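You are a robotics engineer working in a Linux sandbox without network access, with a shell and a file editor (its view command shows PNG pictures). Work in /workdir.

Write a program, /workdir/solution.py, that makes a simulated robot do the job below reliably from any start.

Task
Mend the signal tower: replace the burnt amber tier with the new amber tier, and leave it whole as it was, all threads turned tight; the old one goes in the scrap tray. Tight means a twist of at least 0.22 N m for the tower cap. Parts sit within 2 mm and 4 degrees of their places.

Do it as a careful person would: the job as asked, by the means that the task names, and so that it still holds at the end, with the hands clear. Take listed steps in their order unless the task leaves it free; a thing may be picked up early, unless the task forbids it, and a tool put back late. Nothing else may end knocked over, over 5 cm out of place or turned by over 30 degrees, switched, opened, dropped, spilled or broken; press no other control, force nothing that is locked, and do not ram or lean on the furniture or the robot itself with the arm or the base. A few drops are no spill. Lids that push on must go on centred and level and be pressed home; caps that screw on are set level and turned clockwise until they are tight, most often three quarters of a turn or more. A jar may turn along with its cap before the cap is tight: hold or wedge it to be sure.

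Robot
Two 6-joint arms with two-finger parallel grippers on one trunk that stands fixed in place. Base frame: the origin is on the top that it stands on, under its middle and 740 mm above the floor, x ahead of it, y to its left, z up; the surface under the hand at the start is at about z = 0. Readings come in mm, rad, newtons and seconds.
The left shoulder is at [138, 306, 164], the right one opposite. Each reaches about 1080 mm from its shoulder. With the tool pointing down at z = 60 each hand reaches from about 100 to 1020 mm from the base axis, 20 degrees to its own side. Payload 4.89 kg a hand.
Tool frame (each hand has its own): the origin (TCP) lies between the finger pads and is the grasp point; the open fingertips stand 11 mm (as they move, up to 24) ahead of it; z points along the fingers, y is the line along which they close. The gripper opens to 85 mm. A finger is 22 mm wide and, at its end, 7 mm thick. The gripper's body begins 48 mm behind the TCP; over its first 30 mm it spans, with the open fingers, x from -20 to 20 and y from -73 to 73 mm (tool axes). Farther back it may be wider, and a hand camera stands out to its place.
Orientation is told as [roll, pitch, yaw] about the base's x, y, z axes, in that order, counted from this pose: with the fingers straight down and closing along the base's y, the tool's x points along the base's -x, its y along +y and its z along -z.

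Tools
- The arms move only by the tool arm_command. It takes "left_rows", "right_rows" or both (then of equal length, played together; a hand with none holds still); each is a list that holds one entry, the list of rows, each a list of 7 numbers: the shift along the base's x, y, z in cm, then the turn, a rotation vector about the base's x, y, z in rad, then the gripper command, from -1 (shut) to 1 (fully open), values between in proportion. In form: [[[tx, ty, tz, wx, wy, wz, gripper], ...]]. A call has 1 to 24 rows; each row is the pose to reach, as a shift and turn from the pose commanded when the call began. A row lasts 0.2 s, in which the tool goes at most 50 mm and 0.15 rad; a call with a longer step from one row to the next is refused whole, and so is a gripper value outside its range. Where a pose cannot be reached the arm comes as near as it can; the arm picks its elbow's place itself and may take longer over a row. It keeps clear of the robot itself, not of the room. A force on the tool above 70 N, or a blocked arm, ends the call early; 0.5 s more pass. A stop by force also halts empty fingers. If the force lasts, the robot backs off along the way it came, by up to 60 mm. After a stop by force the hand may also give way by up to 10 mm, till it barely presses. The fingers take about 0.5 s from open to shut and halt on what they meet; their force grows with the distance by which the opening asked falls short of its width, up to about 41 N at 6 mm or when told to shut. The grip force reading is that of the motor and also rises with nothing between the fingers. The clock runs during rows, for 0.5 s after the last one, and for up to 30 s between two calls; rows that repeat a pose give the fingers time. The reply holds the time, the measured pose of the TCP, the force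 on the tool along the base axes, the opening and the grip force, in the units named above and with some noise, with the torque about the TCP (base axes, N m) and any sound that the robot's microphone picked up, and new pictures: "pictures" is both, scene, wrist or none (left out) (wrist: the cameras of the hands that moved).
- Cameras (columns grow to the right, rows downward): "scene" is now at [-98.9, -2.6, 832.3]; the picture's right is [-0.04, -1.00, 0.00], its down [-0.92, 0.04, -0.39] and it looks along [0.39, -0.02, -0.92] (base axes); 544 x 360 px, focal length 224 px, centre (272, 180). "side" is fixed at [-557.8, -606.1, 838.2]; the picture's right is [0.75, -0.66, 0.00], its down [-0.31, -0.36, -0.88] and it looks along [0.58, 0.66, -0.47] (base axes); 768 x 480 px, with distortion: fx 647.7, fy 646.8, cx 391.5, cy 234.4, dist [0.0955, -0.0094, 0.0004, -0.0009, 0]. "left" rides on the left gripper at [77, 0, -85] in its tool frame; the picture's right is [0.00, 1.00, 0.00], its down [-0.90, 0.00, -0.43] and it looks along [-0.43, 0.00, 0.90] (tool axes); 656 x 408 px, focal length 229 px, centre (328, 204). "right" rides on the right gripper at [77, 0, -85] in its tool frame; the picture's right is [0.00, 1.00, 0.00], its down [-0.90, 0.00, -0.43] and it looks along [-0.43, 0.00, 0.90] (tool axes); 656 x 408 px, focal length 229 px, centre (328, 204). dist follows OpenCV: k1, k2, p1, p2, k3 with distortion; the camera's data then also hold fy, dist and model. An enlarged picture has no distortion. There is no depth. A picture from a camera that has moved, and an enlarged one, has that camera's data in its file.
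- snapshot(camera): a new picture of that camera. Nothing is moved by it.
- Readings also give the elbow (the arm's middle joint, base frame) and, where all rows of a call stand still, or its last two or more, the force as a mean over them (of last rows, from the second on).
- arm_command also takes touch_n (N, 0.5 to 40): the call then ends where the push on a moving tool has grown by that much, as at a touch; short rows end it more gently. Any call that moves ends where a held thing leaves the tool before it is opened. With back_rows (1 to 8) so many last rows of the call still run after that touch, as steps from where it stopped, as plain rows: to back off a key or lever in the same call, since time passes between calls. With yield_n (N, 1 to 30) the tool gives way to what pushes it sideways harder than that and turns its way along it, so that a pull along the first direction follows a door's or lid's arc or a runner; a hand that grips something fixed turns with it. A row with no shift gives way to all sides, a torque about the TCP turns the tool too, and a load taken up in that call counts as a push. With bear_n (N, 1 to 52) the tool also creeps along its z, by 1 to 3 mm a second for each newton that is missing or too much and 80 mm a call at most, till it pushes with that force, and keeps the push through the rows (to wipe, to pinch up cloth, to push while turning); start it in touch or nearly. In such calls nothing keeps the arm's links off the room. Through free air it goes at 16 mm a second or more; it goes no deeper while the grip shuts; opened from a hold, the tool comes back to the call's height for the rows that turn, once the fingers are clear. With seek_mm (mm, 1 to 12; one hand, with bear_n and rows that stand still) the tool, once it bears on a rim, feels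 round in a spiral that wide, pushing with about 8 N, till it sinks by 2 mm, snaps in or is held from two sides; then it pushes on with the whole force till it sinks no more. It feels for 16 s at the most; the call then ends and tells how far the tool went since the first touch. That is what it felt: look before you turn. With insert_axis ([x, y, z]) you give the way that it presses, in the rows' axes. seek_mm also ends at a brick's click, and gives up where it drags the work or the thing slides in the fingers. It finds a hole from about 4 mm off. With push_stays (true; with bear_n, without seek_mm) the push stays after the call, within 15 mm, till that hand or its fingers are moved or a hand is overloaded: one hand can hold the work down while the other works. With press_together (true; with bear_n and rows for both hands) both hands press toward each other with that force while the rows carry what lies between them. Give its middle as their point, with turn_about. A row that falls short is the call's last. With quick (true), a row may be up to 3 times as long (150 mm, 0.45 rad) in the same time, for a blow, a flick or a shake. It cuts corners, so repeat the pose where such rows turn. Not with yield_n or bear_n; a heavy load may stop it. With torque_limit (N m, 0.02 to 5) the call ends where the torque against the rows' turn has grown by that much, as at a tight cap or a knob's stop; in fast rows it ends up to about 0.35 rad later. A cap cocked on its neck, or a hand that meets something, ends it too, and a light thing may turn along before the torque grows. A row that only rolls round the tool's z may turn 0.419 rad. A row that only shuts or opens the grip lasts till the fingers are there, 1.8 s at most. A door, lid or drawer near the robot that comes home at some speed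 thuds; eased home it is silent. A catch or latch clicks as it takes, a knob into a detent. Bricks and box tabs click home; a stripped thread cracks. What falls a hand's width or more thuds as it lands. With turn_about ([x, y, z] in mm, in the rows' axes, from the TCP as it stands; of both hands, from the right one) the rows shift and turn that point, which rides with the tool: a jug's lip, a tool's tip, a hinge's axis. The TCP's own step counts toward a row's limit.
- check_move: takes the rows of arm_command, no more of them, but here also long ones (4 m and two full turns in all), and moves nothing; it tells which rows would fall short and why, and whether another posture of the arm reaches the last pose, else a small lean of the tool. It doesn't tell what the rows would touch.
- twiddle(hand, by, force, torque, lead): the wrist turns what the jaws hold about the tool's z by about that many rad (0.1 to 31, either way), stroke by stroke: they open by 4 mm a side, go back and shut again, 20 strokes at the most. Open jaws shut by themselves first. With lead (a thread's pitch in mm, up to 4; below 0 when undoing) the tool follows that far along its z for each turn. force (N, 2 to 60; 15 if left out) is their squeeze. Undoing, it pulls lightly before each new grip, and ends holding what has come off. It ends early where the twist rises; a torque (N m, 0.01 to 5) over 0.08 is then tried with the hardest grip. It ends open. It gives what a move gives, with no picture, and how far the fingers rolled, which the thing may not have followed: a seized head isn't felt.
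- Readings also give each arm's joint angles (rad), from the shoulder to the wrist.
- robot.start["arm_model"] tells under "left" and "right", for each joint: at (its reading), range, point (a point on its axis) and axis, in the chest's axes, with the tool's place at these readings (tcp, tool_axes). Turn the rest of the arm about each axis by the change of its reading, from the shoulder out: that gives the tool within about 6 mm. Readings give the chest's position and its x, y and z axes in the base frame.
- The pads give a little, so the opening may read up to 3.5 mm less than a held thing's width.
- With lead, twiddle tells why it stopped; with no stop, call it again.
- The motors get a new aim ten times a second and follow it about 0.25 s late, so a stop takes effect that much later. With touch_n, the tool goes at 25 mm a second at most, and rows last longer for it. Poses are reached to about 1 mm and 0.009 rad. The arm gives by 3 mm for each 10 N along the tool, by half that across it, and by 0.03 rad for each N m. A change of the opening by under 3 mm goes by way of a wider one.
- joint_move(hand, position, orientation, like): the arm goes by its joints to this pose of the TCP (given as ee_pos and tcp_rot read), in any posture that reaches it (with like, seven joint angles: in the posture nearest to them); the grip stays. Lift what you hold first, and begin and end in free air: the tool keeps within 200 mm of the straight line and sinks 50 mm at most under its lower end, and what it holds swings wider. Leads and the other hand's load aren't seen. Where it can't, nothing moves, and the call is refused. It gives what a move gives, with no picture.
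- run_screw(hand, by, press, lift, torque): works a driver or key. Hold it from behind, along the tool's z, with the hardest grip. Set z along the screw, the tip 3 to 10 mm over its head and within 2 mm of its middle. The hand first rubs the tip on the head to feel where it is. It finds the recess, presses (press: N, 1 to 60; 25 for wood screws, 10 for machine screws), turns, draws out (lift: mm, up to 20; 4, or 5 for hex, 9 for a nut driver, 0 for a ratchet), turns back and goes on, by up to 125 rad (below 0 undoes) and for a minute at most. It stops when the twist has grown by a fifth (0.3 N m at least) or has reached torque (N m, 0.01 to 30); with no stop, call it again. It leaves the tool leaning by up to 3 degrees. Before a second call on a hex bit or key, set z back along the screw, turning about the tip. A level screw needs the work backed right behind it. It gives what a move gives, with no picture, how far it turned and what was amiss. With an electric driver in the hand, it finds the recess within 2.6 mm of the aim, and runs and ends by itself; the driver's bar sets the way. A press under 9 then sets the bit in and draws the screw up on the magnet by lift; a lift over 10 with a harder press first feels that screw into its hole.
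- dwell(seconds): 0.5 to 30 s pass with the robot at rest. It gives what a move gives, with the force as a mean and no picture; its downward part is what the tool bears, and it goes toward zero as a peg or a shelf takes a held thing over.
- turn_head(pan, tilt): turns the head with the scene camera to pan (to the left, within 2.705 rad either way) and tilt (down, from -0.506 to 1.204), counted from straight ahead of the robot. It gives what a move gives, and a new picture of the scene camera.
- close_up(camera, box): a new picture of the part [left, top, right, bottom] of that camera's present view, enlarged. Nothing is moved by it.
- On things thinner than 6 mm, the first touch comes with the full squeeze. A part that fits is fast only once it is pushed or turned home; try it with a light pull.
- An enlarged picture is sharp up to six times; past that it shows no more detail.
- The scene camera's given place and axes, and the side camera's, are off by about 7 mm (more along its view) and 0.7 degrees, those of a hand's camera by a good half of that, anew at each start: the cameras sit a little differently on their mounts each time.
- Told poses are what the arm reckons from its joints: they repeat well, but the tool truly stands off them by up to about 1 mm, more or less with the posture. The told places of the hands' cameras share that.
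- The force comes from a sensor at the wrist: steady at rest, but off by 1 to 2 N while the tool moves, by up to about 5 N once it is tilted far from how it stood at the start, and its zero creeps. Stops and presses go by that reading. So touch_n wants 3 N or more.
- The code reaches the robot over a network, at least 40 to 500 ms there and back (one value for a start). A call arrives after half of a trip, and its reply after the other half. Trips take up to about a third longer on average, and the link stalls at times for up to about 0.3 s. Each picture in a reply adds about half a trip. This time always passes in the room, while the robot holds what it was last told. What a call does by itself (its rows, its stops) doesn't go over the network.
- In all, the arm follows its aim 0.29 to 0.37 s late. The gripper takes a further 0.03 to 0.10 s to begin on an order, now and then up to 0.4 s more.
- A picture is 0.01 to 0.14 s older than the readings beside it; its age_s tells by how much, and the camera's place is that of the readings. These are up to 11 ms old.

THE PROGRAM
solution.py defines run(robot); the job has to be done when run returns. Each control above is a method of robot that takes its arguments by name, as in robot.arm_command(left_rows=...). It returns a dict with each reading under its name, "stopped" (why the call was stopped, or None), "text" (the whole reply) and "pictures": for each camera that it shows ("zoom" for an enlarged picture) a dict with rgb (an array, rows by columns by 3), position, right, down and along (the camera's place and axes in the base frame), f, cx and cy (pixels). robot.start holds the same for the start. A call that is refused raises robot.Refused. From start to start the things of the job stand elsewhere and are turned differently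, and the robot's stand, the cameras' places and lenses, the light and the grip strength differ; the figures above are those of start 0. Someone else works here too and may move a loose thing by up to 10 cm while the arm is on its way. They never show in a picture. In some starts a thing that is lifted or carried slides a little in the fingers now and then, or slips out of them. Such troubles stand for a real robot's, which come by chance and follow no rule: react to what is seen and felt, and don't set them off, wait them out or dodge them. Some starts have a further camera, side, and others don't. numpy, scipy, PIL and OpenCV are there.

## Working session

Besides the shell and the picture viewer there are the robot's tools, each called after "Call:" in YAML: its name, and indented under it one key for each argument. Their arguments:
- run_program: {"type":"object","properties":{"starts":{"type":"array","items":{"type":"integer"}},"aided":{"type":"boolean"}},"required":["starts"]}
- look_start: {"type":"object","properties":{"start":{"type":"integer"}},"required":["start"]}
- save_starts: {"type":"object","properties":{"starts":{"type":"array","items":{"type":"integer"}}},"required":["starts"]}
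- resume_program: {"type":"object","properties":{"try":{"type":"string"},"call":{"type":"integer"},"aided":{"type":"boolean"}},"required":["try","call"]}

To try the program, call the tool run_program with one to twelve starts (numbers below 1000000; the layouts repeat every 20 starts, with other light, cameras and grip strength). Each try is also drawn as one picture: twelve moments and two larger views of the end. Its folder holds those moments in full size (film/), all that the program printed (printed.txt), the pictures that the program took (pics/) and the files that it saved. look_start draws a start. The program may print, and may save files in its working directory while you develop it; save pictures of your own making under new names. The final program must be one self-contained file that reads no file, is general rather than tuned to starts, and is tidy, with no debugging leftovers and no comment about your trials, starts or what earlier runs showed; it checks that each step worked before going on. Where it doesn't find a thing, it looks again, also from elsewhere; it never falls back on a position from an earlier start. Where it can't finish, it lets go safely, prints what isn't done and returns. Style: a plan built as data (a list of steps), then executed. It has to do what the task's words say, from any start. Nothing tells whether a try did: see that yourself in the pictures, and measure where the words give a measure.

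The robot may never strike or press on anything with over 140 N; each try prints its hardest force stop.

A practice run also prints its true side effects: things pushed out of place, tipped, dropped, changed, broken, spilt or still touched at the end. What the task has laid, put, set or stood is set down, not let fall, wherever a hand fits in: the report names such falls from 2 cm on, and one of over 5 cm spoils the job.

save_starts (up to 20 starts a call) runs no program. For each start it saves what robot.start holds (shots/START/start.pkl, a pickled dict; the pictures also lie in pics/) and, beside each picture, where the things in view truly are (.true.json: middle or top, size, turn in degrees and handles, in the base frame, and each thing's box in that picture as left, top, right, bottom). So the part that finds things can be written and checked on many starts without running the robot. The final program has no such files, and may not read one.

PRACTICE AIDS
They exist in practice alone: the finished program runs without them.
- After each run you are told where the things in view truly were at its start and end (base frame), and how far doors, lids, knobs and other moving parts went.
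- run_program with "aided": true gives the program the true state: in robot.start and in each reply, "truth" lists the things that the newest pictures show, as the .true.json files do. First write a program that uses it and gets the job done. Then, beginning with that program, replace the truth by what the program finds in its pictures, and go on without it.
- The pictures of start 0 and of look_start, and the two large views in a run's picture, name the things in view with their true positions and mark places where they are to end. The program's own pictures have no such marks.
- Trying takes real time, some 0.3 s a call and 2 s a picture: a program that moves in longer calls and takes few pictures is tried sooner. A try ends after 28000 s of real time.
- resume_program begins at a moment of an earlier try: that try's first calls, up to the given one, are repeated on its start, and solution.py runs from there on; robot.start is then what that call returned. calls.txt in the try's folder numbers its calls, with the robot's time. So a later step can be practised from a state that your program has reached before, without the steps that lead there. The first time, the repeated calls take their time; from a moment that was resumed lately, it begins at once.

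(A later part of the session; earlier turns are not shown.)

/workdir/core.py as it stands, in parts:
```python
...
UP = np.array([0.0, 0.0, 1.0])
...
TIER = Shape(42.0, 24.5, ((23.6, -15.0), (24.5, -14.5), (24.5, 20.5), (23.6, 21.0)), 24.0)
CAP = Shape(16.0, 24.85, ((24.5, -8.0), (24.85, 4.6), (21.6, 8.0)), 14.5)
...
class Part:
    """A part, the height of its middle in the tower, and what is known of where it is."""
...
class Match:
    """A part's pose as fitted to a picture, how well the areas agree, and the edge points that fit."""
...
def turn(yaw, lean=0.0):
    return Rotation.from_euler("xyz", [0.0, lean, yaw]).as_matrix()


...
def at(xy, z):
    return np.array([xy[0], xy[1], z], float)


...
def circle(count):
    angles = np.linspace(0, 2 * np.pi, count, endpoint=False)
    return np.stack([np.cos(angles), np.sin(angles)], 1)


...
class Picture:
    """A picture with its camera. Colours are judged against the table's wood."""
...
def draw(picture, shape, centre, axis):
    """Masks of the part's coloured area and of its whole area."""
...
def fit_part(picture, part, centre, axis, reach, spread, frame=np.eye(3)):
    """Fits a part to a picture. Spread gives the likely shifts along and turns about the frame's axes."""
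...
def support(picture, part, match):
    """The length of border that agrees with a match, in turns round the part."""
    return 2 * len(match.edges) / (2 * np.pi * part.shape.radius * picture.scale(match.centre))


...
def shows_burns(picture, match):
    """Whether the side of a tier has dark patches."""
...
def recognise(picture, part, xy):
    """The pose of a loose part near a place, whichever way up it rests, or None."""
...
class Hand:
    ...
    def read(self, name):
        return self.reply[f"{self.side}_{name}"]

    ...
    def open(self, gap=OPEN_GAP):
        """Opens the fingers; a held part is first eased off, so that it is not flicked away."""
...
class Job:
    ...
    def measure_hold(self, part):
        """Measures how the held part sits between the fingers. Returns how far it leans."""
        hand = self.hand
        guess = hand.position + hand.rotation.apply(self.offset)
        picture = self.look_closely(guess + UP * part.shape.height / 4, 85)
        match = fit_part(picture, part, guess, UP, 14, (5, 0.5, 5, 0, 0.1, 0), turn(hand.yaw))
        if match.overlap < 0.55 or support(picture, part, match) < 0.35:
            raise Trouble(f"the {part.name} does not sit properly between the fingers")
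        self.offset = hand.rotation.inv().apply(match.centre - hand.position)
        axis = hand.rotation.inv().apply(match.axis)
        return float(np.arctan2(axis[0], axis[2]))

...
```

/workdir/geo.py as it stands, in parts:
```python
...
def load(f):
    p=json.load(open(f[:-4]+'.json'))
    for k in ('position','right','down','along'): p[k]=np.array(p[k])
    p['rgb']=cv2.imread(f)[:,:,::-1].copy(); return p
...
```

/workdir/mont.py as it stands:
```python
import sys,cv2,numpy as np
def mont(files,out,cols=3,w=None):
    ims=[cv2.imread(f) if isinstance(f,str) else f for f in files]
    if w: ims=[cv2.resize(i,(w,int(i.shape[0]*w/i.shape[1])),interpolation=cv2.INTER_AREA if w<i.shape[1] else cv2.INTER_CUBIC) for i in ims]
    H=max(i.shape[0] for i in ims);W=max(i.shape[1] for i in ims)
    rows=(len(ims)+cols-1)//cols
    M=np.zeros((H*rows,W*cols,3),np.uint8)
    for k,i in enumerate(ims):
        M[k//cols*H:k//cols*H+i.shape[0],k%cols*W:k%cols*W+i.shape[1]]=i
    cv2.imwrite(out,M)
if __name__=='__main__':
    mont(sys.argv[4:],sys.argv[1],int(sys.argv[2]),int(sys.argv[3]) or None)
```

```bash
cd /workdir && ls runs/009_start1/pics | tail -40; cat runs/009_start1/printed.txt | cut -c1-200 | head -80; cat runs/009_start1/pics/137_zoom.json; cat t_survey.py
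```

```text
228_right.json
228_right.png
229_zoom.json
229_zoom.png
232_right.json
232_right.png
238_right.json
238_right.png
241_scene.json
241_scene.png
245_right.json
245_right.png
246_right.json
246_right.png
247_zoom.json
247_zoom.png
248_right.json
248_right.png
254_right.json
254_right.png
258_scene.json
258_scene.png
262_right.json
262_right.png
263_right.json
263_right.png
264_zoom.json
264_zoom.png
265_right.json
265_right.png
271_right.json
271_right.png
275_scene.json
275_scene.png
279_right.json
279_right.png
280_right.json
280_right.png
281_zoom.json
281_zoom.png
go t 261.6 [275.3, -0.4, 230.5] [0.0, -0.002, 0.0] F [-0.4, 0.2, 0.0] T [-0.03, -0.05, -0.01] gap 80.9 0.0 q [0.81, -0.052, 0.0, 1.923, 1.873, 1.573, 0.81] None
go t 264.9 [419.2, -279.5, 129.8] [0.003, 0.002, 0.0] F [-0.7, 0.6, 0.4] T [-0.09, -0.11, 0.0] gap 80.9 0.1 q [0.016, -0.161, 0.0, 2.302, 2.138, 1.567, 0.016] None
gol t 268.9 [423.4, -279.6, 94.8] [0.005, 0.957, 0.106] F [0.0, 0.9, 0.7] T [-0.04, -0.09, 0.11] gap 78.3 0.1 q [0.045, 0.464, 0.0, 1.728, 1.236, 1.614, -0.035] None
gol t 271.3 [421.6, -279.8, 24.0] [0.005, 0.96, 0.107] F [-0.5, 0.6, 0.7] T [-0.01, -0.14, 0.07] gap 78.3 0.1 q [0.045, 0.572, 0.0, 1.78, 1.395, 1.614, -0.035] None
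grip t 273.3 [421.7, -279.8, 24.3] [0.005, 0.96, 0.105] F [-0.4, 1.1, 0.8] T [-0.08, -0.11, 0.11] gap 48.7 24.6 q [0.045, 0.572, 0.0, 1.78, 1.395, 1.614, -0.033] None
gol t 275.4 [421.8, -279.6, 54.5] [-0.01, 0.962, 0.093] F [0.3, 0.6, -0.4] T [-0.02, 0.01, 0.05] gap 48.7 24.9 q [0.049, 0.524, 0.0, 1.761, 1.325, 1.618, -0.026] None
gol t 279.4 [416.5, -281.2, 56.3] [0.003, -0.531, 0.098] F [-0.4, 1.6, -0.7] T [-0.2, -0.06, -0.1] gap 48.7 24.7 q [-0.035, 0.058, 0.0, 2.775, 3.358, 1.501, -0.113] None
   TRUE red tier [420.0, -281.0, 54.0] -85.0 85
gol t 281.6 [416.6, -281.2, 56.2] [0.003, -0.531, 0.098] F [-0.6, 1.5, -0.7] T [-0.21, -0.09, -0.09] gap 48.7 24.4 q [-0.035, 0.058, 0.0, 2.773, 3.358, 1.501, -0.113] None
gol t 291.2 [416.6, -281.2, 56.2] [0.003, -0.531, 0.098] F [-0.5, 1.6, -0.4] T [-0.22, -0.06, -0.1] gap 48.7 24.9 q [-0.035, 0.058, 0.0, 2.773, 3.358, 1.501, -0.113] None
grip t 294.1 [416.6, -281.2, 56.2] [0.003, -0.531, 0.098] F [-0.7, 1.9, -0.3] T [-0.26, -0.11, -0.13] gap 78.0 0.0 q [-0.035, 0.058, 0.0, 2.773, 3.358, 1.501, -0.113] None
gol t 295.9 [416.2, -280.3, 126.5] [-0.005, -0.616, 0.101] F [-0.7, 1.9, -0.4] T [-0.24, -0.12, -0.15] gap 78.0 0.1 q [-0.035, -0.269, 0.0, 2.74, 3.082, 1.497, -0.112] None
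gol t 298.5 [420.2, -280.9, 119.6] [0.005, 0.0, 0.101] F [0.1, 0.1, 0.2] T [-0.02, 0.01, -0.01] gap 78.0 0.0 q [0.01, -0.143, 0.0, 2.32, 2.176, 1.566, -0.091] None
   TRUE red tier [411.0, -273.0, 25.0] -58.0 90
go t 305.9 [420.2, -280.1, 119.7] [-0.002, 0.002, 2.503] F [-0.2, 0.0, 0.1] T [0.0, -0.04, 0.0] gap 78.0 0.1 q [0.017, -0.141, 0.0, 2.32, 2.18, 1.571, -2.487] None
go t 310.4 [420.0, -280.0, 120.5] [0.004, 0.0, 1.597] F [-0.4, -0.1, 0.1] T [0.01, -0.06, 0.0] gap 78.0 0.1 q [0.017, -0.141, 0.0, 2.314, 2.169, 1.571, -1.58] None
go t 315.8 [419.9, -280.0, 120.2] [0.002, 0.0, 0.103] F [0.2, 0.2, 0.1] T [-0.04, 0.01, -0.01] gap 78.0 0.0 q [0.016, -0.143, 0.0, 2.318, 2.173, 1.569, -0.087] None
gol t 319.9 [416.1, -271.8, 96.4] [-0.014, 0.962, 0.094] F [-0.4, 0.7, 1.1] T [-0.02, -0.17, 0.07] gap 78.0 0.0 q [0.065, 0.457, 0.0, 1.737, 1.232, 1.609, -0.017] None
gol t 322.3 [415.5, -272.8, 26.2] [0.002, 0.962, 0.097] F [-0.2, 0.7, 0.4] T [-0.02, -0.08, 0.07] gap 78.0 0.0 q [0.058, 0.564, 0.0, 1.791, 1.393, 1.602, -0.023] None
grip t 324.3 [415.5, -272.7, 26.5] [0.002, 0.962, 0.097] F [-0.3, 0.7, 1.0] T [-0.02, -0.11, 0.08] gap 60.3 24.8 q [0.058, 0.562, 0.0, 1.791, 1.393, 1.602, -0.023] None
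gol t 326.4 [415.3, -272.7, 56.3] [0.002, 0.962, 0.097] F [-0.1, 0.9, -0.5] T [-0.05, -0.01, 0.09] gap 60.3 24.6 q [0.058, 0.513, 0.0, 1.775, 1.326, 1.602, -0.023] None
gol t 330.4 [409.5, -273.4, 55.9] [-0.005, -0.518, 0.101] F [-0.7, 1.7, -0.5] T [-0.24, -0.08, -0.11] gap 60.3 24.9 q [0.007, 0.047, 0.0, 2.773, 3.337, 1.529, -0.082] None
   TRUE red tier [410.0, -272.0, 51.0] -66.0 154
gol t 332.6 [409.3, -273.7, 54.6] [-0.005, -0.516, 0.101] F [-0.3, 1.7, -0.6] T [-0.24, -0.04, -0.13] gap 60.3 24.2 q [0.007, 0.052, 0.0, 2.773, 3.342, 1.529, -0.082] None
gol t 343.0 [409.4, -273.7, 54.8] [-0.005, -0.516, 0.101] F [-0.7, 1.6, -0.9] T [-0.21, -0.11, -0.1] gap 60.3 24.8 q [0.007, 0.052, 0.0, 2.773, 3.341, 1.529, -0.082] None
grip t 345.8 [409.2, -273.7, 54.6] [-0.005, -0.522, 0.103] F [-0.6, 1.7, -0.1] T [-0.22, -0.07, -0.11] gap 78.0 0.1 q [0.007, 0.058, 0.0, 2.777, 3.355, 1.529, -0.082] None
gol t 347.7 [409.0, -273.3, 124.7] [0.003, -0.613, 0.096] F [-0.8, 2.1, -0.5] T [-0.26, -0.13, -0.17] gap 78.0 0.1 q [-0.007, -0.274, 0.0, 2.749, 3.084, 1.508, -0.086] None
gol t 350.3 [410.9, -272.9, 119.7] [-0.002, 0.004, 0.109] F [0.0, 0.0, 0.5] T [0.0, -0.01, 0.0] gap 78.0 0.1 q [0.038, -0.157, 0.0, 2.328, 2.168, 1.573, -0.07] None
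   TRUE red tier [397.0, -285.0, 21.0] -62.0 180
gol t 356.6 [399.3, -285.3, 95.0] [-0.002, 0.96, 0.094] F [0.4, 0.5, 0.8] T [-0.02, -0.07, 0.04] gap 78.0 0.1 q [0.037, 0.417, 0.0, 1.803, 1.262, 1.62, -0.033] None
gol t 359.0 [399.7, -284.4, 23.9] [-0.002, 0.96, 0.094] F [-0.1, 0.4, 1.2] T [0.01, -0.16, 0.04] gap 78.0 0.0 q [0.038, 0.534, 0.0, 1.852, 1.428, 1.618, -0.033] None
grip t 361.2 [399.7, -284.4, 24.2] [-0.002, 0.96, 0.098] F [0.2, 0.6, 1.3] T [-0.02, -0.12, 0.05] gap 49.3 25.1 q [0.04, 0.534, 0.0, 1.852, 1.426, 1.621, -0.033] None
gol t 363.9 [398.4, -285.0, 54.4] [-0.002, 0.958, 0.099] F [-0.1, 0.5, -0.1] T [-0.01, -0.04, 0.04] gap 48.4 24.4 q [0.038, 0.478, 0.0, 1.838, 1.358, 1.621, -0.035] None
gol t 368.0 [394.2, -285.3, 56.4] [0.0, -0.454, 0.1] F [-0.8, 1.2, -0.6] T [-0.16, -0.09, -0.06] gap 48.4 25.1 q [-0.044, -0.065, 0.0, 2.786, 3.171, 1.508, -0.129] None
   TRUE red tier [424.0, -282.0, 42.0] -66.0 128
gol t 370.3 [394.3, -285.3, 56.5] [0.0, -0.454, 0.1] F [-0.5, 1.2, -0.7] T [-0.16, -0.06, -0.06] gap 48.4 24.3 q [-0.044, -0.065, 0.0, 2.784, 3.17, 1.508, -0.129] None
gol t 379.7 [394.3, -285.3, 56.5] [0.0, -0.454, 0.1] F [-0.6, 1.4, -0.5] T [-0.19, -0.05, -0.08] gap 48.4 24.5 q [-0.044, -0.065, 0.0, 2.784, 3.17, 1.508, -0.129] None
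grip t 382.7 [394.6, -285.3, 56.6] [0.0, -0.448, 0.1] F [-0.4, 1.2, 0.0] T [-0.16, -0.05, -0.07] gap 78.3 0.0 q [-0.044, -0.068, 0.0, 2.78, 3.157, 1.508, -0.129] None
gol t 384.2 [394.5, -285.3, 57.8] [0.0, -0.448, 0.1] F [-0.6, 1.2, -0.5] T [-0.15, -0.12, -0.08] gap 78.3 0.0 q [-0.044, -0.073, 0.0, 2.78, 3.15, 1.508, -0.129] None
gol t 386.4 [396.7, -284.7, 119.9] [0.001, -0.003, 0.101] F [0.2, 0.0, -0.2] T [-0.01, 0.01, 0.0] gap 78.3 0.0 q [0.002, -0.213, 0.0, 2.372, 2.162, 1.569, -0.098] None
   TRUE red tier [455.0, -282.0, 21.0] -75.0 180
gol t 393.0 [459.6, -281.7, 96.7] [0.002, 0.957, 0.105] F [0.0, 0.4, 0.7] T [-0.01, -0.08, 0.05] gap 78.3 0.0 q [0.04, 0.532, 0.0, 1.613, 1.187, 1.621, -0.037] None
gol t 395.4 [459.4, -281.8, 26.6] [0.004, 0.962, 0.096] F [-0.1, 1.0, 0.7] T [-0.05, -0.09, 0.11] gap 78.3 0.1 q [0.037, 0.634, 0.0, 1.662, 1.335, 1.616, -0.033] None
grip t 397.6 [459.5, -281.8, 26.9] [0.004, 0.962, 0.097] F [0.1, 0.6, 1.0] T [-0.01, -0.09, 0.06] gap 49.6 24.5 q [0.037, 0.632, 0.0, 1.662, 1.333, 1.616, -0.035] None
gol t 399.4 [459.4, -281.7, 56.0] [-0.011, 0.962, 0.092] F [0.2, 0.5, -0.3] T [-0.01, -0.01, 0.04] gap 49.6 24.2 q [0.042, 0.59, 0.0, 1.642, 1.271, 1.623, -0.03] None
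gol t 403.6 [452.8, -282.2, 56.1] [-0.007, -0.611, 0.103] F [-0.7, 1.7, -0.7] T [-0.22, -0.09, -0.14] gap 49.6 24.8 q [-0.035, 0.199, 0.0, 2.726, 3.533, 1.497, -0.113] None
   TRUE red tier [459.0, -282.0, 51.0] -84.0 90
gol t 406.2 [453.4, -281.8, 30.1] [0.003, -0.611, 0.105] F [-1.1, 1.9, -0.5] T [-0.23, -0.12, -0.15] gap 49.6 24.9 q [-0.045, 0.351, 0.0, 2.737, 3.691, 1.48, -0.124] None
gol t 408.1 [453.3, -282.0, 29.6] [0.004, -0.609, 0.096] F [-1.0, 1.7, 0.1] T [-0.22, -0.09, -0.13] gap 49.6 24.4 q [-0.042, 0.354, 0.0, 2.735, 3.695, 1.489, -0.113] stopped in row 4 (right hand): the
grip t 410.9 [453.3, -281.8, 29.4] [0.004, -0.609, 0.096] F [-1.0, 1.6, -0.1] T [-0.22, -0.11, -0.15] gap 78.3 0.0 q [-0.042, 0.354, 0.0, 2.735, 3.695, 1.489, -0.113] None
gol t 412.9 [453.2, -282.0, 99.4] [-0.003, -0.613, 0.103] F [-1.1, 2.3, -1.0] T [-0.28, -0.2, -0.2] gap 78.3 0.1 q [-0.037, -0.026, 0.0, 2.693, 3.276, 1.496, -0.113] None
gol t 415.6 [454.9, -282.3, 119.8] [0.0, -0.003, 0.099] F [-0.1, -0.4, 0.1] T [0.06, -0.02, 0.0] gap 78.3 0.1 q [0.009, -0.059, 0.0, 2.246, 2.19, 1.571, -0.091] None
   TRUE red tier [463.0, -318.0, 25.0] -85.0 90
go t 420.4 [419.9, -149.2, 130.3] [0.0, 0.0, 0.002] F [-0.3, -0.7, 0.1] T [0.1, -0.05, -0.01] gap 78.3 0.1 q [0.342, 0.009, 0.0, 2.149, 2.157, 1.571, 0.34] None
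gol t 424.4 [430.6, -148.8, 94.5] [0.005, 0.962, 0.101] F [-0.1, 0.3, 0.5] T [0.01, -0.08, 0.03] gap 78.3 0.2 q [0.26, 0.578, 0.0, 1.545, 1.168, 1.435, 0.093] None
gol t 426.9 [429.4, -149.4, 24.5] [-0.01, 0.962, 0.096] F [-0.1, 0.4, 0.6] T [0.0, -0.08, 0.04] gap 78.3 0.1 q [0.265, 0.674, 0.0, 1.593, 1.311, 1.443, 0.096] None
grip t 429.0 [429.4, -149.4, 24.6] [-0.01, 0.962, 0.096] F [0.4, 0.4, 1.1] T [0.01, -0.08, 0.02] gap 49.6 24.9 q [0.265, 0.674, 0.0, 1.593, 1.311, 1.443, 0.096] None
gol t 430.9 [430.0, -149.2, 54.3] [0.005, 0.958, 0.101] F [0.3, 0.6, -0.3] T [-0.03, 0.03, 0.04] gap 49.6 24.5 q [0.26, 0.627, 0.0, 1.581, 1.257, 1.436, 0.093] None
gol t 435.2 [403.9, -151.6, 65.3] [-0.004, -0.611, 0.105] F [-0.7, 2.0, -0.5] T [-0.25, -0.09, -0.16] gap 49.6 24.5 q [0.471, 0.209, 0.0, 2.602, 3.391, 1.782, 0.305] None
   TRUE tower cap [420.0, -150.0, 55.0] -84.0 90
gol t 437.9 [403.5, -151.6, 39.3] [-0.004, -0.611, 0.105] F [-0.6, 1.8, -0.2] T [-0.23, -0.07, -0.13] gap 49.6 25.1 q [0.471, 0.323, 0.0, 2.613, 3.513, 1.782, 0.305] None
gol t 440.5 [403.7, -151.8, 35.2] [0.007, -0.613, 0.098] F [-0.8, 1.9, 0.4] T [-0.19, -0.14, -0.12] gap 49.6 24.5 q [0.464, 0.344, 0.0, 2.618, 3.545, 1.772, 0.304] stopped in row 8 (right hand): the f
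grip t 443.2 [403.7, -151.7, 35.2] [0.007, -0.613, 0.089] F [-0.5, 1.6, 0.0] T [-0.21, -0.05, -0.11] gap 78.9 0.2 q [0.469, 0.344, 0.0, 2.616, 3.54, 1.778, 0.316] None
gol t 445.1 [402.8, -151.5, 105.4] [-0.004, -0.611, 0.105] F [0.1, 1.5, -0.6] T [-0.2, -0.02, -0.12] gap 78.9 0.1 q [0.471, 0.044, 0.0, 2.574, 3.196, 1.782, 0.305] None
gol t 447.8 [421.1, -150.4, 119.9] [0.004, 0.002, 0.099] F [0.2, -0.3, 0.0] T [0.03, 0.03, -0.01] gap 78.9 0.1 q [0.339, 0.024, 0.0, 2.164, 2.189, 1.567, 0.239] None
   TRUE tower cap [420.0, -150.0, 25.0] -84.0 90
go t 455.3 [419.9, -149.6, 119.6] [0.0, 0.0, 2.501] F [0.1, -0.1, -0.1] T [0.02, -0.01, -0.01] gap 78.9 0.1 q [0.342, 0.024, 0.0, 2.164, 2.189, 1.571, -2.159] None
go t 459.8 [420.1, -149.5, 120.4] [0.0, 0.0, 1.599] F [-0.2, -0.3, 0.2] T [0.05, -0.04, -0.02] gap 78.9 0.1 q [0.342, 0.023, 0.0, 2.164, 2.187, 1.571, -1.257] None
go t 465.1 [419.9, -150.7, 119.6] [-0.001, 0.0, 0.099] F [0.1, -0.3, 0.3] T [0.05, 0.01, 0.01] gap 78.9 0.1 q [0.342, 0.023, 0.0, 2.166, 2.189, 1.573, 0.243] None
gol t 469.1 [437.6, -147.7, 97.1] [-0.005, 0.96, 0.098] F [0.2, 0.3, 0.5] T [-0.01, -0.06, 0.03] gap 78.9 0.0 q [0.262, 0.588, 0.0, 1.517, 1.152, 1.442, 0.094] None
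gol t 471.5 [437.2, -149.0, 27.1] [0.005, 0.962, 0.1] F [0.3, 0.2, 1.0] T [0.02, -0.09, 0.01] gap 78.9 0.1 q [0.258, 0.682, 0.0, 1.571, 1.297, 1.438, 0.091] None
grip t 473.8 [437.2, -149.0, 27.3] [0.005, 0.962, 0.101] F [-0.1, 0.2, 0.9] T [0.02, -0.08, 0.01] gap 49.6 24.7 q [0.258, 0.681, 0.0, 1.571, 1.295, 1.438, 0.091] None
gol t 475.8 [437.1, -147.7, 57.4] [0.005, 0.96, 0.11] F [0.2, 0.7, -0.1] T [-0.04, -0.02, 0.06] gap 49.6 24.8 q [0.262, 0.639, 0.0, 1.552, 1.237, 1.442, 0.089] None
gol t 480.1 [417.9, -150.2, 55.2] [0.007, -0.609, 0.092] F [-0.2, 2.0, -1.0] T [-0.25, -0.08, -0.16] gap 49.3 24.4 q [0.45, 0.267, 0.0, 2.581, 3.428, 1.766, 0.297] None
   TRUE tower cap [420.0, -150.0, 37.0] -78.0 178
gol t 482.8 [418.0, -150.3, 30.6] [-0.005, -0.616, 0.099] F [-0.7, 2.0, -0.6] T [-0.25, -0.11, -0.15] gap 49.3 24.6 q [0.457, 0.38, 0.0, 2.585, 3.55, 1.778, 0.297] None
gol t 485.1 [418.0, -150.3, 26.9] [0.005, -0.616, 0.103] F [-0.2, 1.8, 0.3] T [-0.22, -0.06, -0.13] gap 49.3 24.0 q [0.449, 0.396, 0.0, 2.592, 3.578, 1.763, 0.286] stopped in row 6 (right hand): the f
grip t 487.9 [418.0, -150.3, 26.8] [0.005, -0.616, 0.103] F [-0.7, 1.9, 0.1] T [-0.25, -0.08, -0.15] gap 78.3 0.0 q [0.449, 0.396, 0.0, 2.592, 3.578, 1.763, 0.286] None
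gol t 489.8 [417.7, -151.0, 97.1] [-0.004, -0.608, 0.099] F [-0.7, 1.7, -0.9] T [-0.22, -0.15, -0.14] gap 78.3 0.0 q [0.452, 0.098, 0.0, 2.552, 3.225, 1.773, 0.295] None
gol t 492.4 [420.7, -149.6, 120.1] [0.002, 0.0, 0.099] F [-0.2, -0.4, 0.0] T [0.07, -0.03, 0.0] gap 78.3 0.0 q [0.34, 0.024, 0.0, 2.164, 2.189, 1.569, 0.241] None
{"position": [344.1, -289.5, 203.0], "right": [-0.1015, 0.9948, 0.005], "down": [0.8981, 0.0894, 0.4307], "along": [0.4279, 0.0482, -0.9025], "f": 787.8, "cx": 326.3, "cy": 238.3, "age_s": 0.032}import pickle,json,glob,numpy as np,cv2,time
from core import *
from mont import mont
ims=[]
for s in range(20):
    st=pickle.load(open(f'shots/{s}/start.pkl','rb'))
    th={}
    for f in glob.glob(f'shots/{s}/pics/*.true.json'):
        for t in json.load(open(f))['things']:
            th[t['name']]=np.array(t.get('centre',t.get('top')))
    T=th['tower cap'][:2];N=th['new amber tier'][:2];Y=T+[5,-250]
    out=f'{s:2d}'
    for cam in ('scene','right'):
        p=Picture(st['pictures'][cam])
        t=spot_tower(p);y=spot_tray(p);c=spot_parts(p,Part('n',TIER,'amber',0))
        out+=f' | {cam} T {None if t is None else np.round(t-T)} Y {None if y is None else (np.round(y.centre-Y).tolist(),round(float(np.degrees(y.heading))))} N {[np.round(x-N).astype(int).tolist() for x in c]}'
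        if s in (0,7,18):
            im=np.full(p.rgb.shape,200,np.uint8)
            for k,col in (('table',(100,160,190)),('amber',(0,140,255)),('red',(0,0,255)),('green',(0,200,0)),('black',(0,0,0))): im[p.masks[k]]=col
            ims.append(im)
    print(out)
mont(ims[::2]+ims[1::2],'v/a.png',3,520)
```

```bash
cd /workdir && python3 mont.py v/zooms.png 5 330 $(ls runs/00[35679]_start1/pics/*zoom.png) && ls runs/00[35679]_start1/pics/*zoom.png | cat -n
```

```text
     1	runs/003_start1/pics/007_zoom.png
     2	runs/003_start1/pics/012_zoom.png
     3	runs/003_start1/pics/017_zoom.png
     4	runs/003_start1/pics/022_zoom.png
     5	runs/003_start1/pics/028_zoom.png
     6	runs/003_start1/pics/032_zoom.png
     7	runs/005_start1/pics/062_zoom.png
     8	runs/005_start1/pics/067_zoom.png
     9	runs/005_start1/pics/070_zoom.png
    10	runs/005_start1/pics/074_zoom.png
    11	runs/005_start1/pics/085_zoom.png
    12	runs/005_start1/pics/089_zoom.png
    13	runs/005_start1/pics/093_zoom.png
    14	runs/005_start1/pics/097_zoom.png
    15	runs/005_start1/pics/108_zoom.png
    16	runs/005_start1/pics/110_zoom.png
    17	runs/006_start1/pics/111_zoom.png
    18	runs/006_start1/pics/118_zoom.png
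    19	runs/006_start1/pics/123_zoom.png
    20	runs/006_start1/pics/129_zoom.png
    21	runs/006_start1/pics/153_zoom.png
    22	runs/007_start1/pics/155_zoom.png
    23	runs/007_start1/pics/170_zoom.png
    24	runs/007_start1/pics/176_zoom.png
    25	runs/007_start1/pics/181_zoom.png
    26	runs/009_start1/pics/112_zoom.png
    27	runs/009_start1/pics/137_zoom.png
    28	runs/009_start1/pics/140_zoom.png
    29	runs/009_start1/pics/144_zoom.png
    30	runs/009_start1/pics/167_zoom.png
    31	runs/009_start1/pics/188_zoom.png
    32	runs/009_start1/pics/205_zoom.png
    33	runs/009_start1/pics/223_zoom.png
    34	runs/009_start1/pics/226_zoom.png
    35	runs/009_start1/pics/229_zoom.png
    36	runs/009_start1/pics/247_zoom.png
    37	runs/009_start1/pics/264_zoom.png
    38	runs/009_start1/pics/281_zoom.png
```

View /workdir/v/zooms.png

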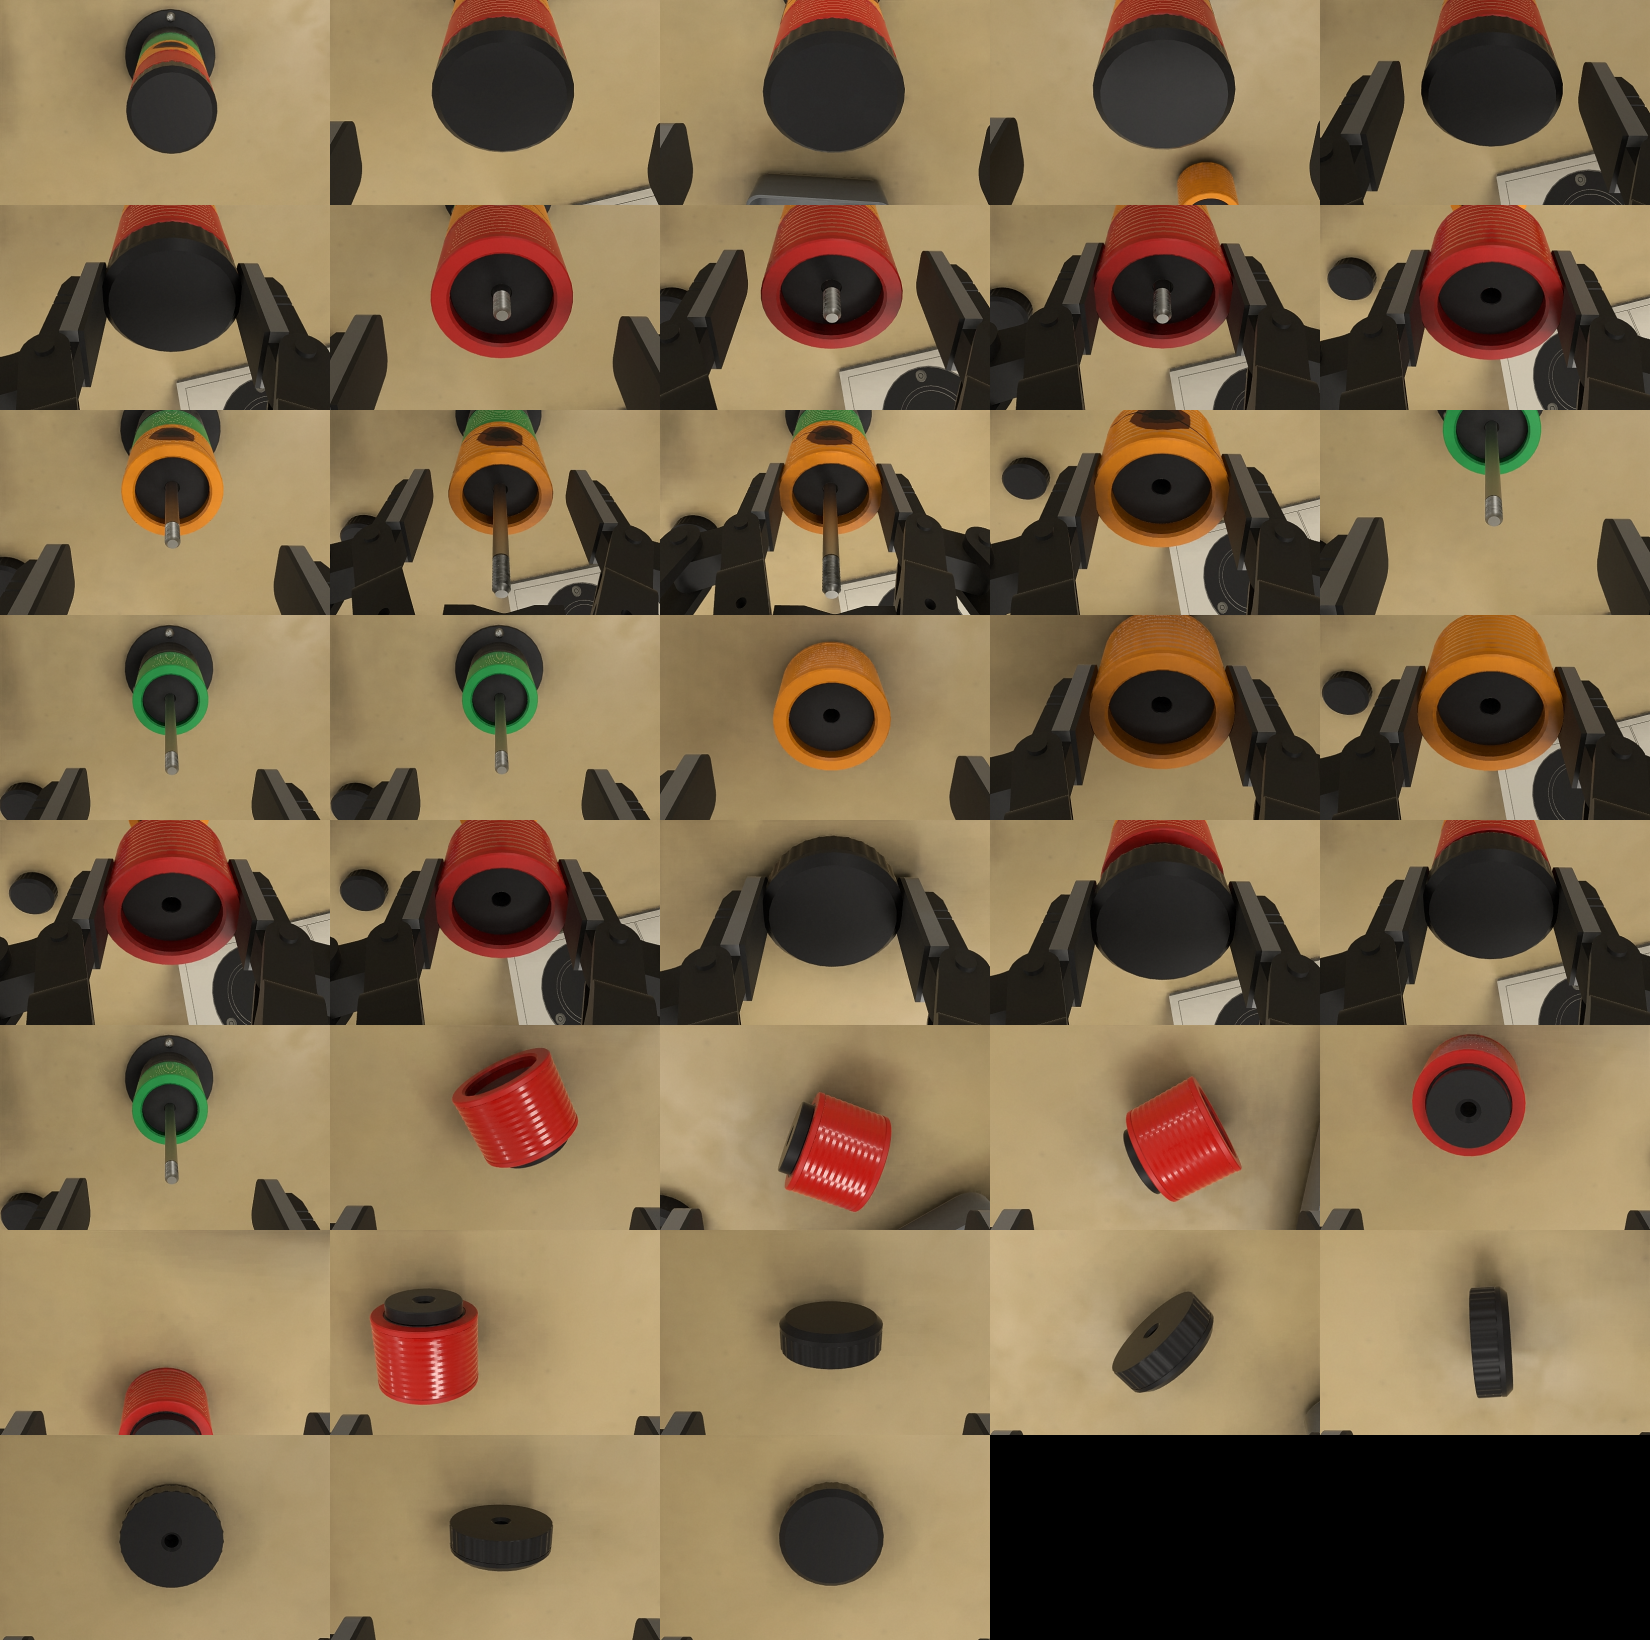

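```bash
cd /workdir && grep TRUE runs/009_start1/printed.txt; grep TRUE runs/006_start1/printed.txt | head; grep TRUE runs/005_start1/printed.txt | head -20; python3 -c "
import json,glob
for f in glob.glob('shots/1/pics/*scene.true.json'):
    for t in json.load(open(f))['things']: print(t['name'],t.get('centre'),t.get('top'),t.get('size'))"
```

```text
   TRUE red tier [420.0, -281.0, 54.0] -85.0 85
   TRUE red tier [411.0, -273.0, 25.0] -58.0 90
   TRUE red tier [410.0, -272.0, 51.0] -66.0 154
   TRUE red tier [397.0, -285.0, 21.0] -62.0 180
   TRUE red tier [424.0, -282.0, 42.0] -66.0 128
   TRUE red tier [455.0, -282.0, 21.0] -75.0 180
   TRUE red tier [459.0, -282.0, 51.0] -84.0 90
   TRUE red tier [463.0, -318.0, 25.0] -85.0 90
   TRUE tower cap [420.0, -150.0, 55.0] -84.0 90
   TRUE tower cap [420.0, -150.0, 25.0] -84.0 90
   TRUE tower cap [420.0, -150.0, 37.0] -78.0 178
   TRUE tower cap [420.0, -150.0, 8.0] -78.0 180
   TRUE tower cap [420.0, -149.0, 54.0] -85.0 90
   TRUE tower cap [420.0, -150.0, 25.0] -85.0 90
   TRUE tower cap [420.0, -150.0, 37.0] -90.0 1
   TRUE tower cap [420.0, -150.0, 8.0] -90.0 0
   TRUE new amber tier [275.0, 0.0, 192.0] 41.0 1
   TRUE new amber tier [275.0, 1.0, 168.0] 41.0 1
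   TRUE new amber tier [275.0, 0.0, 102.0] 41.0 1
   TRUE new amber tier [274.0, 0.0, 91.0] 41.0 0
   TRUE red tier [278.0, 0.0, 185.0] -89.0 0
   TRUE red tier [277.0, 0.0, 176.0] -89.0 0
   TRUE tower cap [419.0, -150.0, 10.0] -90.0 1
   TRUE tower cap [420.0, -150.0, 8.0] -90.0 0
   TRUE red tier [274.0, 0.0, 192.0] -90.0 0
   TRUE red tier [420.0, -280.0, 21.0] -90.0 0
   TRUE burnt amber tier [275.0, 0.0, 188.0] -90.0 0
   TRUE burnt amber tier [280.0, -250.0, 25.0] -90.0 0
green tier [275.0, 0.0, 55.0] None [48.0, 48.0, 42.0]
new amber tier [248.0, 193.0, 21.0] None [48.0, 48.0, 42.0]
red tier [275.0, 0.0, 127.0] None [48.0, 48.0, 42.0]
tower cap [275.0, 0.0, 156.0] None [50.0, 50.0, 16.0]
burnt amber tier [275.0, 0.0, 91.0] None [48.0, 48.0, 42.0]
scrap tray None [280.0, -250.0, 4.0] [132.0, 102.0]
leaflet [531.0, 243.0, 133.0] None [420.0, 193.0, 265.0]
```

```bash
cd /workdir && cat > t_fit.py <<'EOF'
import json,glob,numpy as np,cv2,time
from core import *
from mont import mont
def load(path,wood=None):
    d=json.load(open(path+'.json'));d['rgb']=cv2.imread(path+'.png')[...,::-1]
    return Picture(d,wood)
wood=load('runs/003_start1/pics/005_right').wood
print('wood',wood)
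cap=Part('cap',CAP,'black',156.);red=Part('red',TIER,'red',127.);burnt=Part('burnt',TIER,'amber',91.,burnt=True);new=Part('new',TIER,'amber',91.)
ims=[]
def show(p,part,m,tag):
    im=p.rgb[...,::-1].copy()
    if m is not None:
        c,w=draw(p,part.shape,m.centre,m.axis)
        for mask,col in ((w,(255,255,0)),(c,(0,255,0))):
            cv2.drawContours(im,cv2.findContours(mask,cv2.RETR_LIST,cv2.CHAIN_APPROX_NONE)[0],-1,col,1)
        for e in m.edges: cv2.circle(im,tuple(np.round(e).astype(int)),1,(255,0,255),-1)
        print(tag,np.round(m.centre,1),np.round(m.axis,3),'ov %.2f sup %.2f'%(m.overlap,support(p,part,m)))
    else: print(tag,None)
    ims.append(im)
if __name__=='__main__':
    P=lambda r,n:load(f'runs/{r:03d}_start1/pics/{n:03d}_zoom',wood)
    for r,n,part,xy in ((9,137,red,(411,-273)),(9,140,red,(411,-273)),(9,144,red,(411,-273)),(9,167,red,(397,-285)),(9,205,red,(463,-318)),(9,223,cap,(420,-150)),(9,226,cap,(420,-150)),(9,229,cap,(420,-150)),(9,247,cap,(420,-150)),(9,264,cap,(420,-150)),(9,281,cap,(420,-150)),(6,118,new,(248,193)),(6,118,burnt,(248,193))):
        p=P(r,n);t=time.process_time()
        m=recognise(p,part,np.array(xy)+[12,-15.]);show(p,part,m,f'{r}/{n} {part.name} {xy} {time.process_time()-t:.1f}s')
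    mont(ims,'v/a.png',4,400);ims.clear()
    for r,n,part in ((3,7,cap),(3,12,cap),(3,17,cap),(3,22,cap),(5,62,red),(5,85,burnt),(5,62,cap),(5,85,red),(5,108,new)):
        p=P(r,n);t=time.process_time()
        m=fit_part(p,part,at((275,0),part.seat),UP,8,(1,1,5,.03,.03,0));show(p,part,m,f'tower {r}/{n} {part.name} {time.process_time()-t:.1f}s')
        if part is burnt: print(shows_burns(p,m))
    for r,n,part,g in ((5,74,red,(275,0,192)),(5,97,burnt,(275,0,188)),(6,129,new,(275,0,192)),(6,153,red,(277,0,185)),(7,155,red,(277,0,176)),(7,176,cap,(275,0,170)),(7,181,cap,(275,0,160))):
        p=P(r,n)
        m=fit_part(p,part,np.array(g,float),UP,14,(5,.5,5,0,.1,0));show(p,part,m,f'hand {r}/{n} {part.name} {g} cam {p.origin}')
        if part.colour=='amber': print(shows_burns(p,m))
    mont(ims,'v/b.png',4,400)
EOF
python3 t_fit.py
```

```text
wood [1.3014221e-01 3.1269026e-01 1.3166856e+02]
9/137 red (411, -273) 0.4s [ 410.  -270.4   25.4] [-0.844 -0.536  0.   ] ov 0.91 sup 0.97
9/140 red (411, -273) 0.4s [ 410.6 -276.2   25.2] [-0.848 -0.53   0.   ] ov 0.92 sup 1.05
9/144 red (411, -273) 0.4s [ 408.8 -274.2   24.8] [-0.848 -0.53   0.   ] ov 0.94 sup 1.01
9/167 red (397, -285) 0.1s [ 394.9 -282.    22.1] [ 0.  0. -1.] ov 0.95 sup 1.41
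9/205 red (463, -318) 0.5s [ 461.2 -314.8   24.5] [0.996 0.086 0.   ] ov 0.97 sup 1.10
9/223 cap (420, -150) 0.3s [ 419.  -147.8   24.4] [-0.995 -0.104  0.   ] ov 0.98 sup 0.83
9/226 cap (420, -150) 0.4s [ 419.5 -153.8   24.2] [-0.995 -0.104  0.   ] ov 0.97 sup 0.71
9/229 cap (420, -150) 0.4s [ 417.5 -151.6   24.2] [-0.995 -0.102  0.   ] ov 0.96 sup 0.79
9/247 cap (420, -150) 0.1s [ 419.1 -147.4    6.8] [ 0.  0. -1.] ov 0.98 sup 0.89
9/264 cap (420, -150) 0.3s [ 418.9 -147.4   24.3] [0.996 0.087 0.   ] ov 0.97 sup 0.83
9/281 cap (420, -150) 0.1s [ 418.8 -147.8    7.7] [0. 0. 1.] ov 0.98 sup 0.88
6/118 new (248, 193) 0.1s [246.5 195.4  21.3] [0. 0. 1.] ov 0.97 sup 1.72
6/118 burnt (248, 193) 0.1s None
tower 3/7 cap 0.0s [273.7   2.8 155.7] [0.001 0.001 1.   ] ov 0.95 sup 0.84
tower 3/12 cap 0.0s [274.5   2.2 155.4] [ 0.003 -0.004  1.   ] ov 0.98 sup 0.88
tower 3/17 cap 0.0s [277.7   0.5 155.2] [ 0.004 -0.012  1.   ] ov 0.97 sup 0.82
tower 3/22 cap 0.0s [272.1  -1.3 155.3] [0.005 0.    1.   ] ov 0.97 sup 0.85
tower 5/62 red 0.1s [273.6   2.2 127.3] [ 0.014 -0.003  1.   ] ov 0.94 sup 1.61
tower 5/85 burnt 0.1s [273.4   3.1  91.6] [ 0.014 -0.004  1.   ] ov 0.84 sup 1.59
True
tower 5/62 cap 0.0s [ 2.664e+02 -1.000e-01  1.560e+02] [ 0. -0.  1.] ov 0.30 sup 0.00
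tower 5/85 red 0.0s [266.2   1.3 127.8] [-0.001  0.     1.   ] ov 0.19 sup 0.07
tower 5/108 new 0.0s [265.9  -8.4  91. ] [0. 0. 1.] ov 0.26 sup 0.00
hand 5/74 red (275, 0, 192) cam [198.6  -0.6 294.1] [273.3   2.  191.2] [0.011 0.    1.   ] ov 0.82 sup 1.27
hand 5/97 burnt (275, 0, 188) cam [ 1.989e+02 -1.000e-01  2.981e+02] [273.8   2.2 187.9] [0.011 0.    1.   ] ov 0.79 sup 1.31
True
hand 6/129 new (275, 0, 192) cam [198.6  -1.3 298.7] [273.1   2.  191.9] [0.011 0.    1.   ] ov 0.82 sup 1.29
False
hand 6/153 red (277, 0, 185) cam [200.3  -0.5 278.4] [273.3   1.6 177.9] [0.037 0.    0.999] ov 0.80 sup 0.91
hand 7/155 red (277, 0, 176) cam [200.1  -0.3 281.1] [276.    2.7 175.5] [0.016 0.    1.   ] ov 0.85 sup 1.24
hand 7/176 cap (275, 0, 170) cam [199.2  -0.5 263.8] [274.6   2.3 167.4] [0.013 0.    1.   ] ov 0.84 sup 0.62
hand 7/181 cap (275, 0, 160) cam [198.8  -0.7 255. ] [274.    2.2 158.8] [0.022 0.    1.   ] ov 0.84 sup 0.59
```

View /workdir/v/b.png

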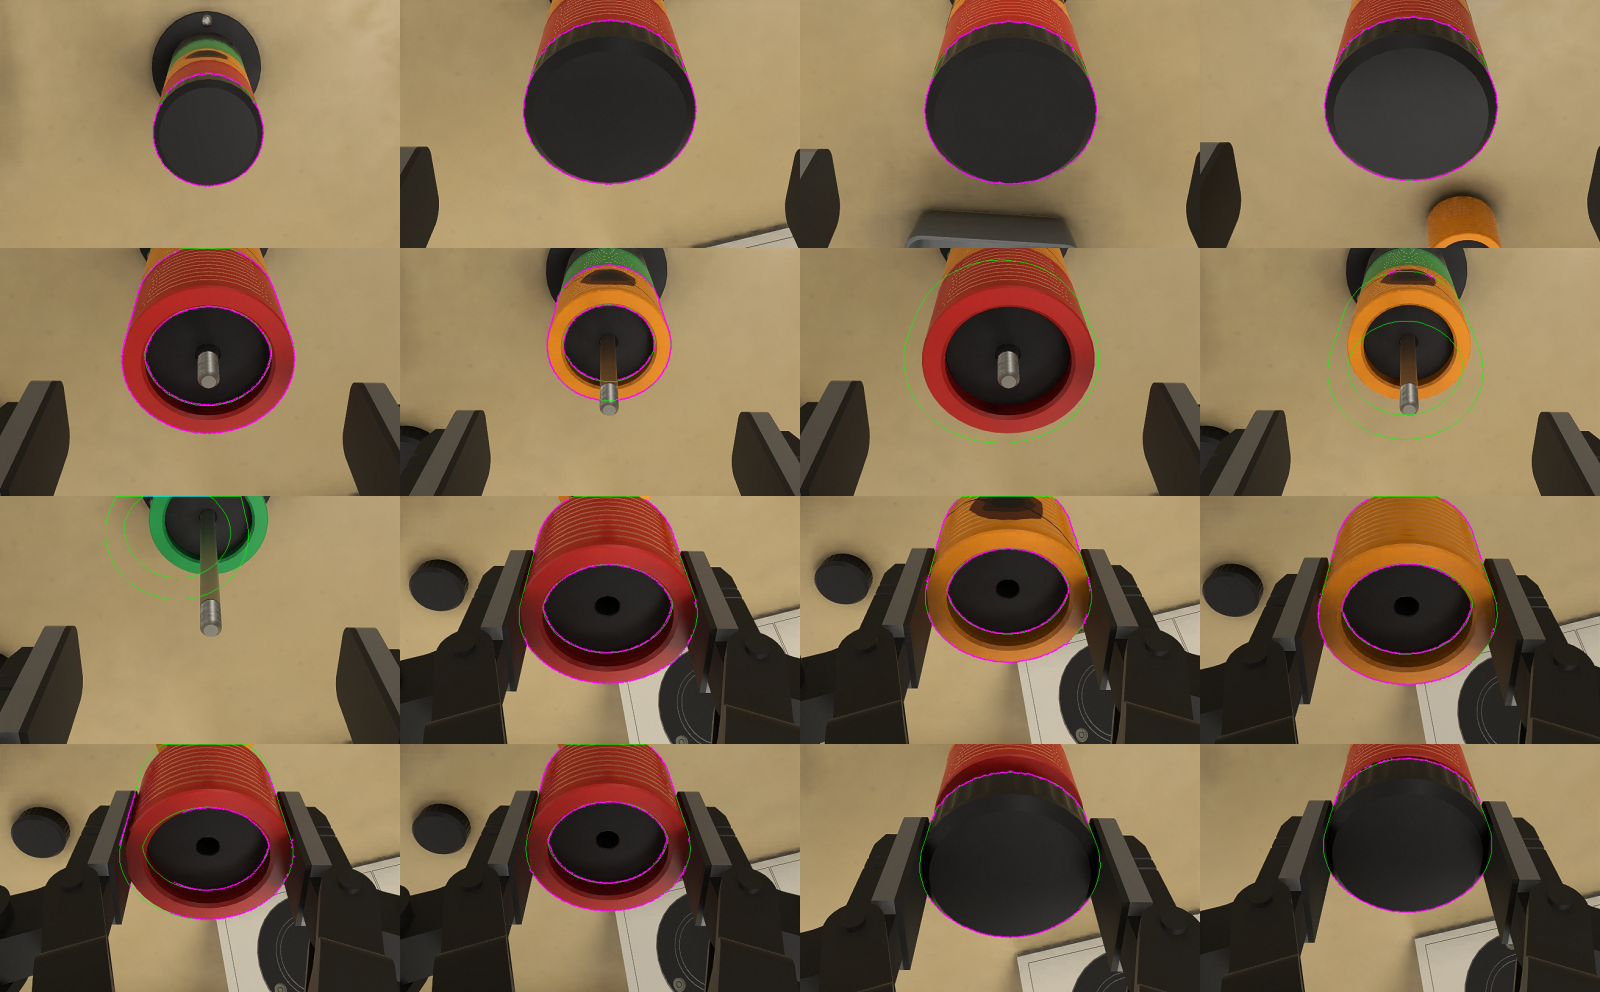

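```bash
cd /workdir && python3 - <<'EOF'
s=open('core.py').read()
s=s.replace("""        match = fit_part(picture, part, guess, UP, 14, (5, 0.5, 5, 0, 0.1, 0), turn(hand.yaw))
        if match.overlap""","""        match = max((fit_part(picture, part, guess + rise * UP, UP, 14, (5, 1, 5, 0, 0.1, 0), turn(hand.yaw))
                     for rise in (0, -6, 6, -12)), key=lambda match: len(match.edges))
        if match.overlap""")
open('core.py','w').write(s)
EOF
cat > tail.py <<'EOF'


# ======================= practice-only logging =======================
import functools, time as _time
_run = run
_NAMES = {"cap": "tower cap", "red tier": "red tier", "burnt tier": "burnt amber tier", "new tier": "new amber tier"}
_STATE = {"truth": [], "clock": 0, "n": 0, "depth": 0}
np.set_printoptions(precision=1, suppress=True)


class _Proxy:
    def __init__(self, robot):
        self._r = robot
        self.start = robot.start
        self.Refused = robot.Refused

    def __getattr__(self, name):
        f = getattr(self._r, name)

        def call(**kw):
            r = f(**kw)
            _STATE["n"] += 1
            if r.get("truth") and r.get("pictures"):
                _STATE["truth"] = r["truth"]
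            _STATE["clock"] = r.get("clock", _STATE["clock"])
            if name in ("arm_command", "twiddle"):
                extra = [l for l in r["text"].split("\n") if not l.startswith(("left_", "right_", "chest", "head", "clock"))]
                if r["stopped"] or extra:
                    print("      #%d %s" % (_STATE["n"], name), np.array(r["right_ee_pos"]), "F", r["right_force"], "gap", r["right_finger_gap"], " | ".join(extra)[:260])
            return r
        return call


def _true(name):
    for t in _STATE["truth"]:
        if t["name"] == _NAMES.get(name, name):
            return t.get("centre", t.get("top")), t.get("tilt")


def _fmt(v):
    if isinstance(v, Part):
        return v.name
    if isinstance(v, Match):
        return "Match(%s ax %s ov %.2f n %d)" % (v.centre, np.round(v.axis * 100), v.overlap, len(v.edges))
    if isinstance(v, (float, np.floating)):
        return "%.3f" % v
    if isinstance(v, tuple):
        return "(" + ", ".join(map(_fmt, v)) + ")"
    return str(v)


def _log(name, after=None):
    f = getattr(Job, name)

    @functools.wraps(f)
    def g(self, *a, **k):
        if after is None:
            print("  " * _STATE["depth"] + "[%d t%.0f] %s %s" % (_STATE["n"], _STATE["clock"], name, " ".join(map(_fmt, a))))
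        _STATE["depth"] += 1
        try:
            r = f(self, *a, **k)
        finally:
            _STATE["depth"] -= 1
        if after is not None:
            print("  " * _STATE["depth"] + "[%d t%.0f] %s %s -> %s" % (_STATE["n"], _STATE["clock"], name, " ".join(map(_fmt, a)), _fmt(r)), after(self, *a))
        return r
    setattr(Job, name, g)


for _n in ("transfer", "grasp", "set_down", "turn_over", "free_hand", "inspect", "lower_on_rod"):
    _log(_n)
_log("survey", lambda j: (j.tower, j.tray, j.parts["new tier"].centre, _true("cap"), _true("new tier"), j.wood))
_log("measure_tower", lambda j: (j.tower, j.mount_error * [1, 1, 1, 1000, 1000, 1000], _true("cap")))
_log("sight", lambda j, p, xy: (p.centre, p.axis, "yaw %.2f" % j.hand.yaw, _true(p.name)))
_log("on_tower", lambda j, p: _true(p.name))
_log("measure_hold", lambda j, p: ("off", j.offset, "at", j.hand.position + j.hand.rotation.apply(j.offset), _true(p.name)))
_log("prove_twist", lambda j, p: "")
_log("lies_in_tray", lambda j, p: (j.tray, _true(p.name)))


def run(robot):
    _run(_Proxy(robot))
    print("end", _STATE["n"], _STATE["clock"])
EOF
cat core.py tail.py > solution.py && python3 -c "import solution"
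```

```text
(no output)
```

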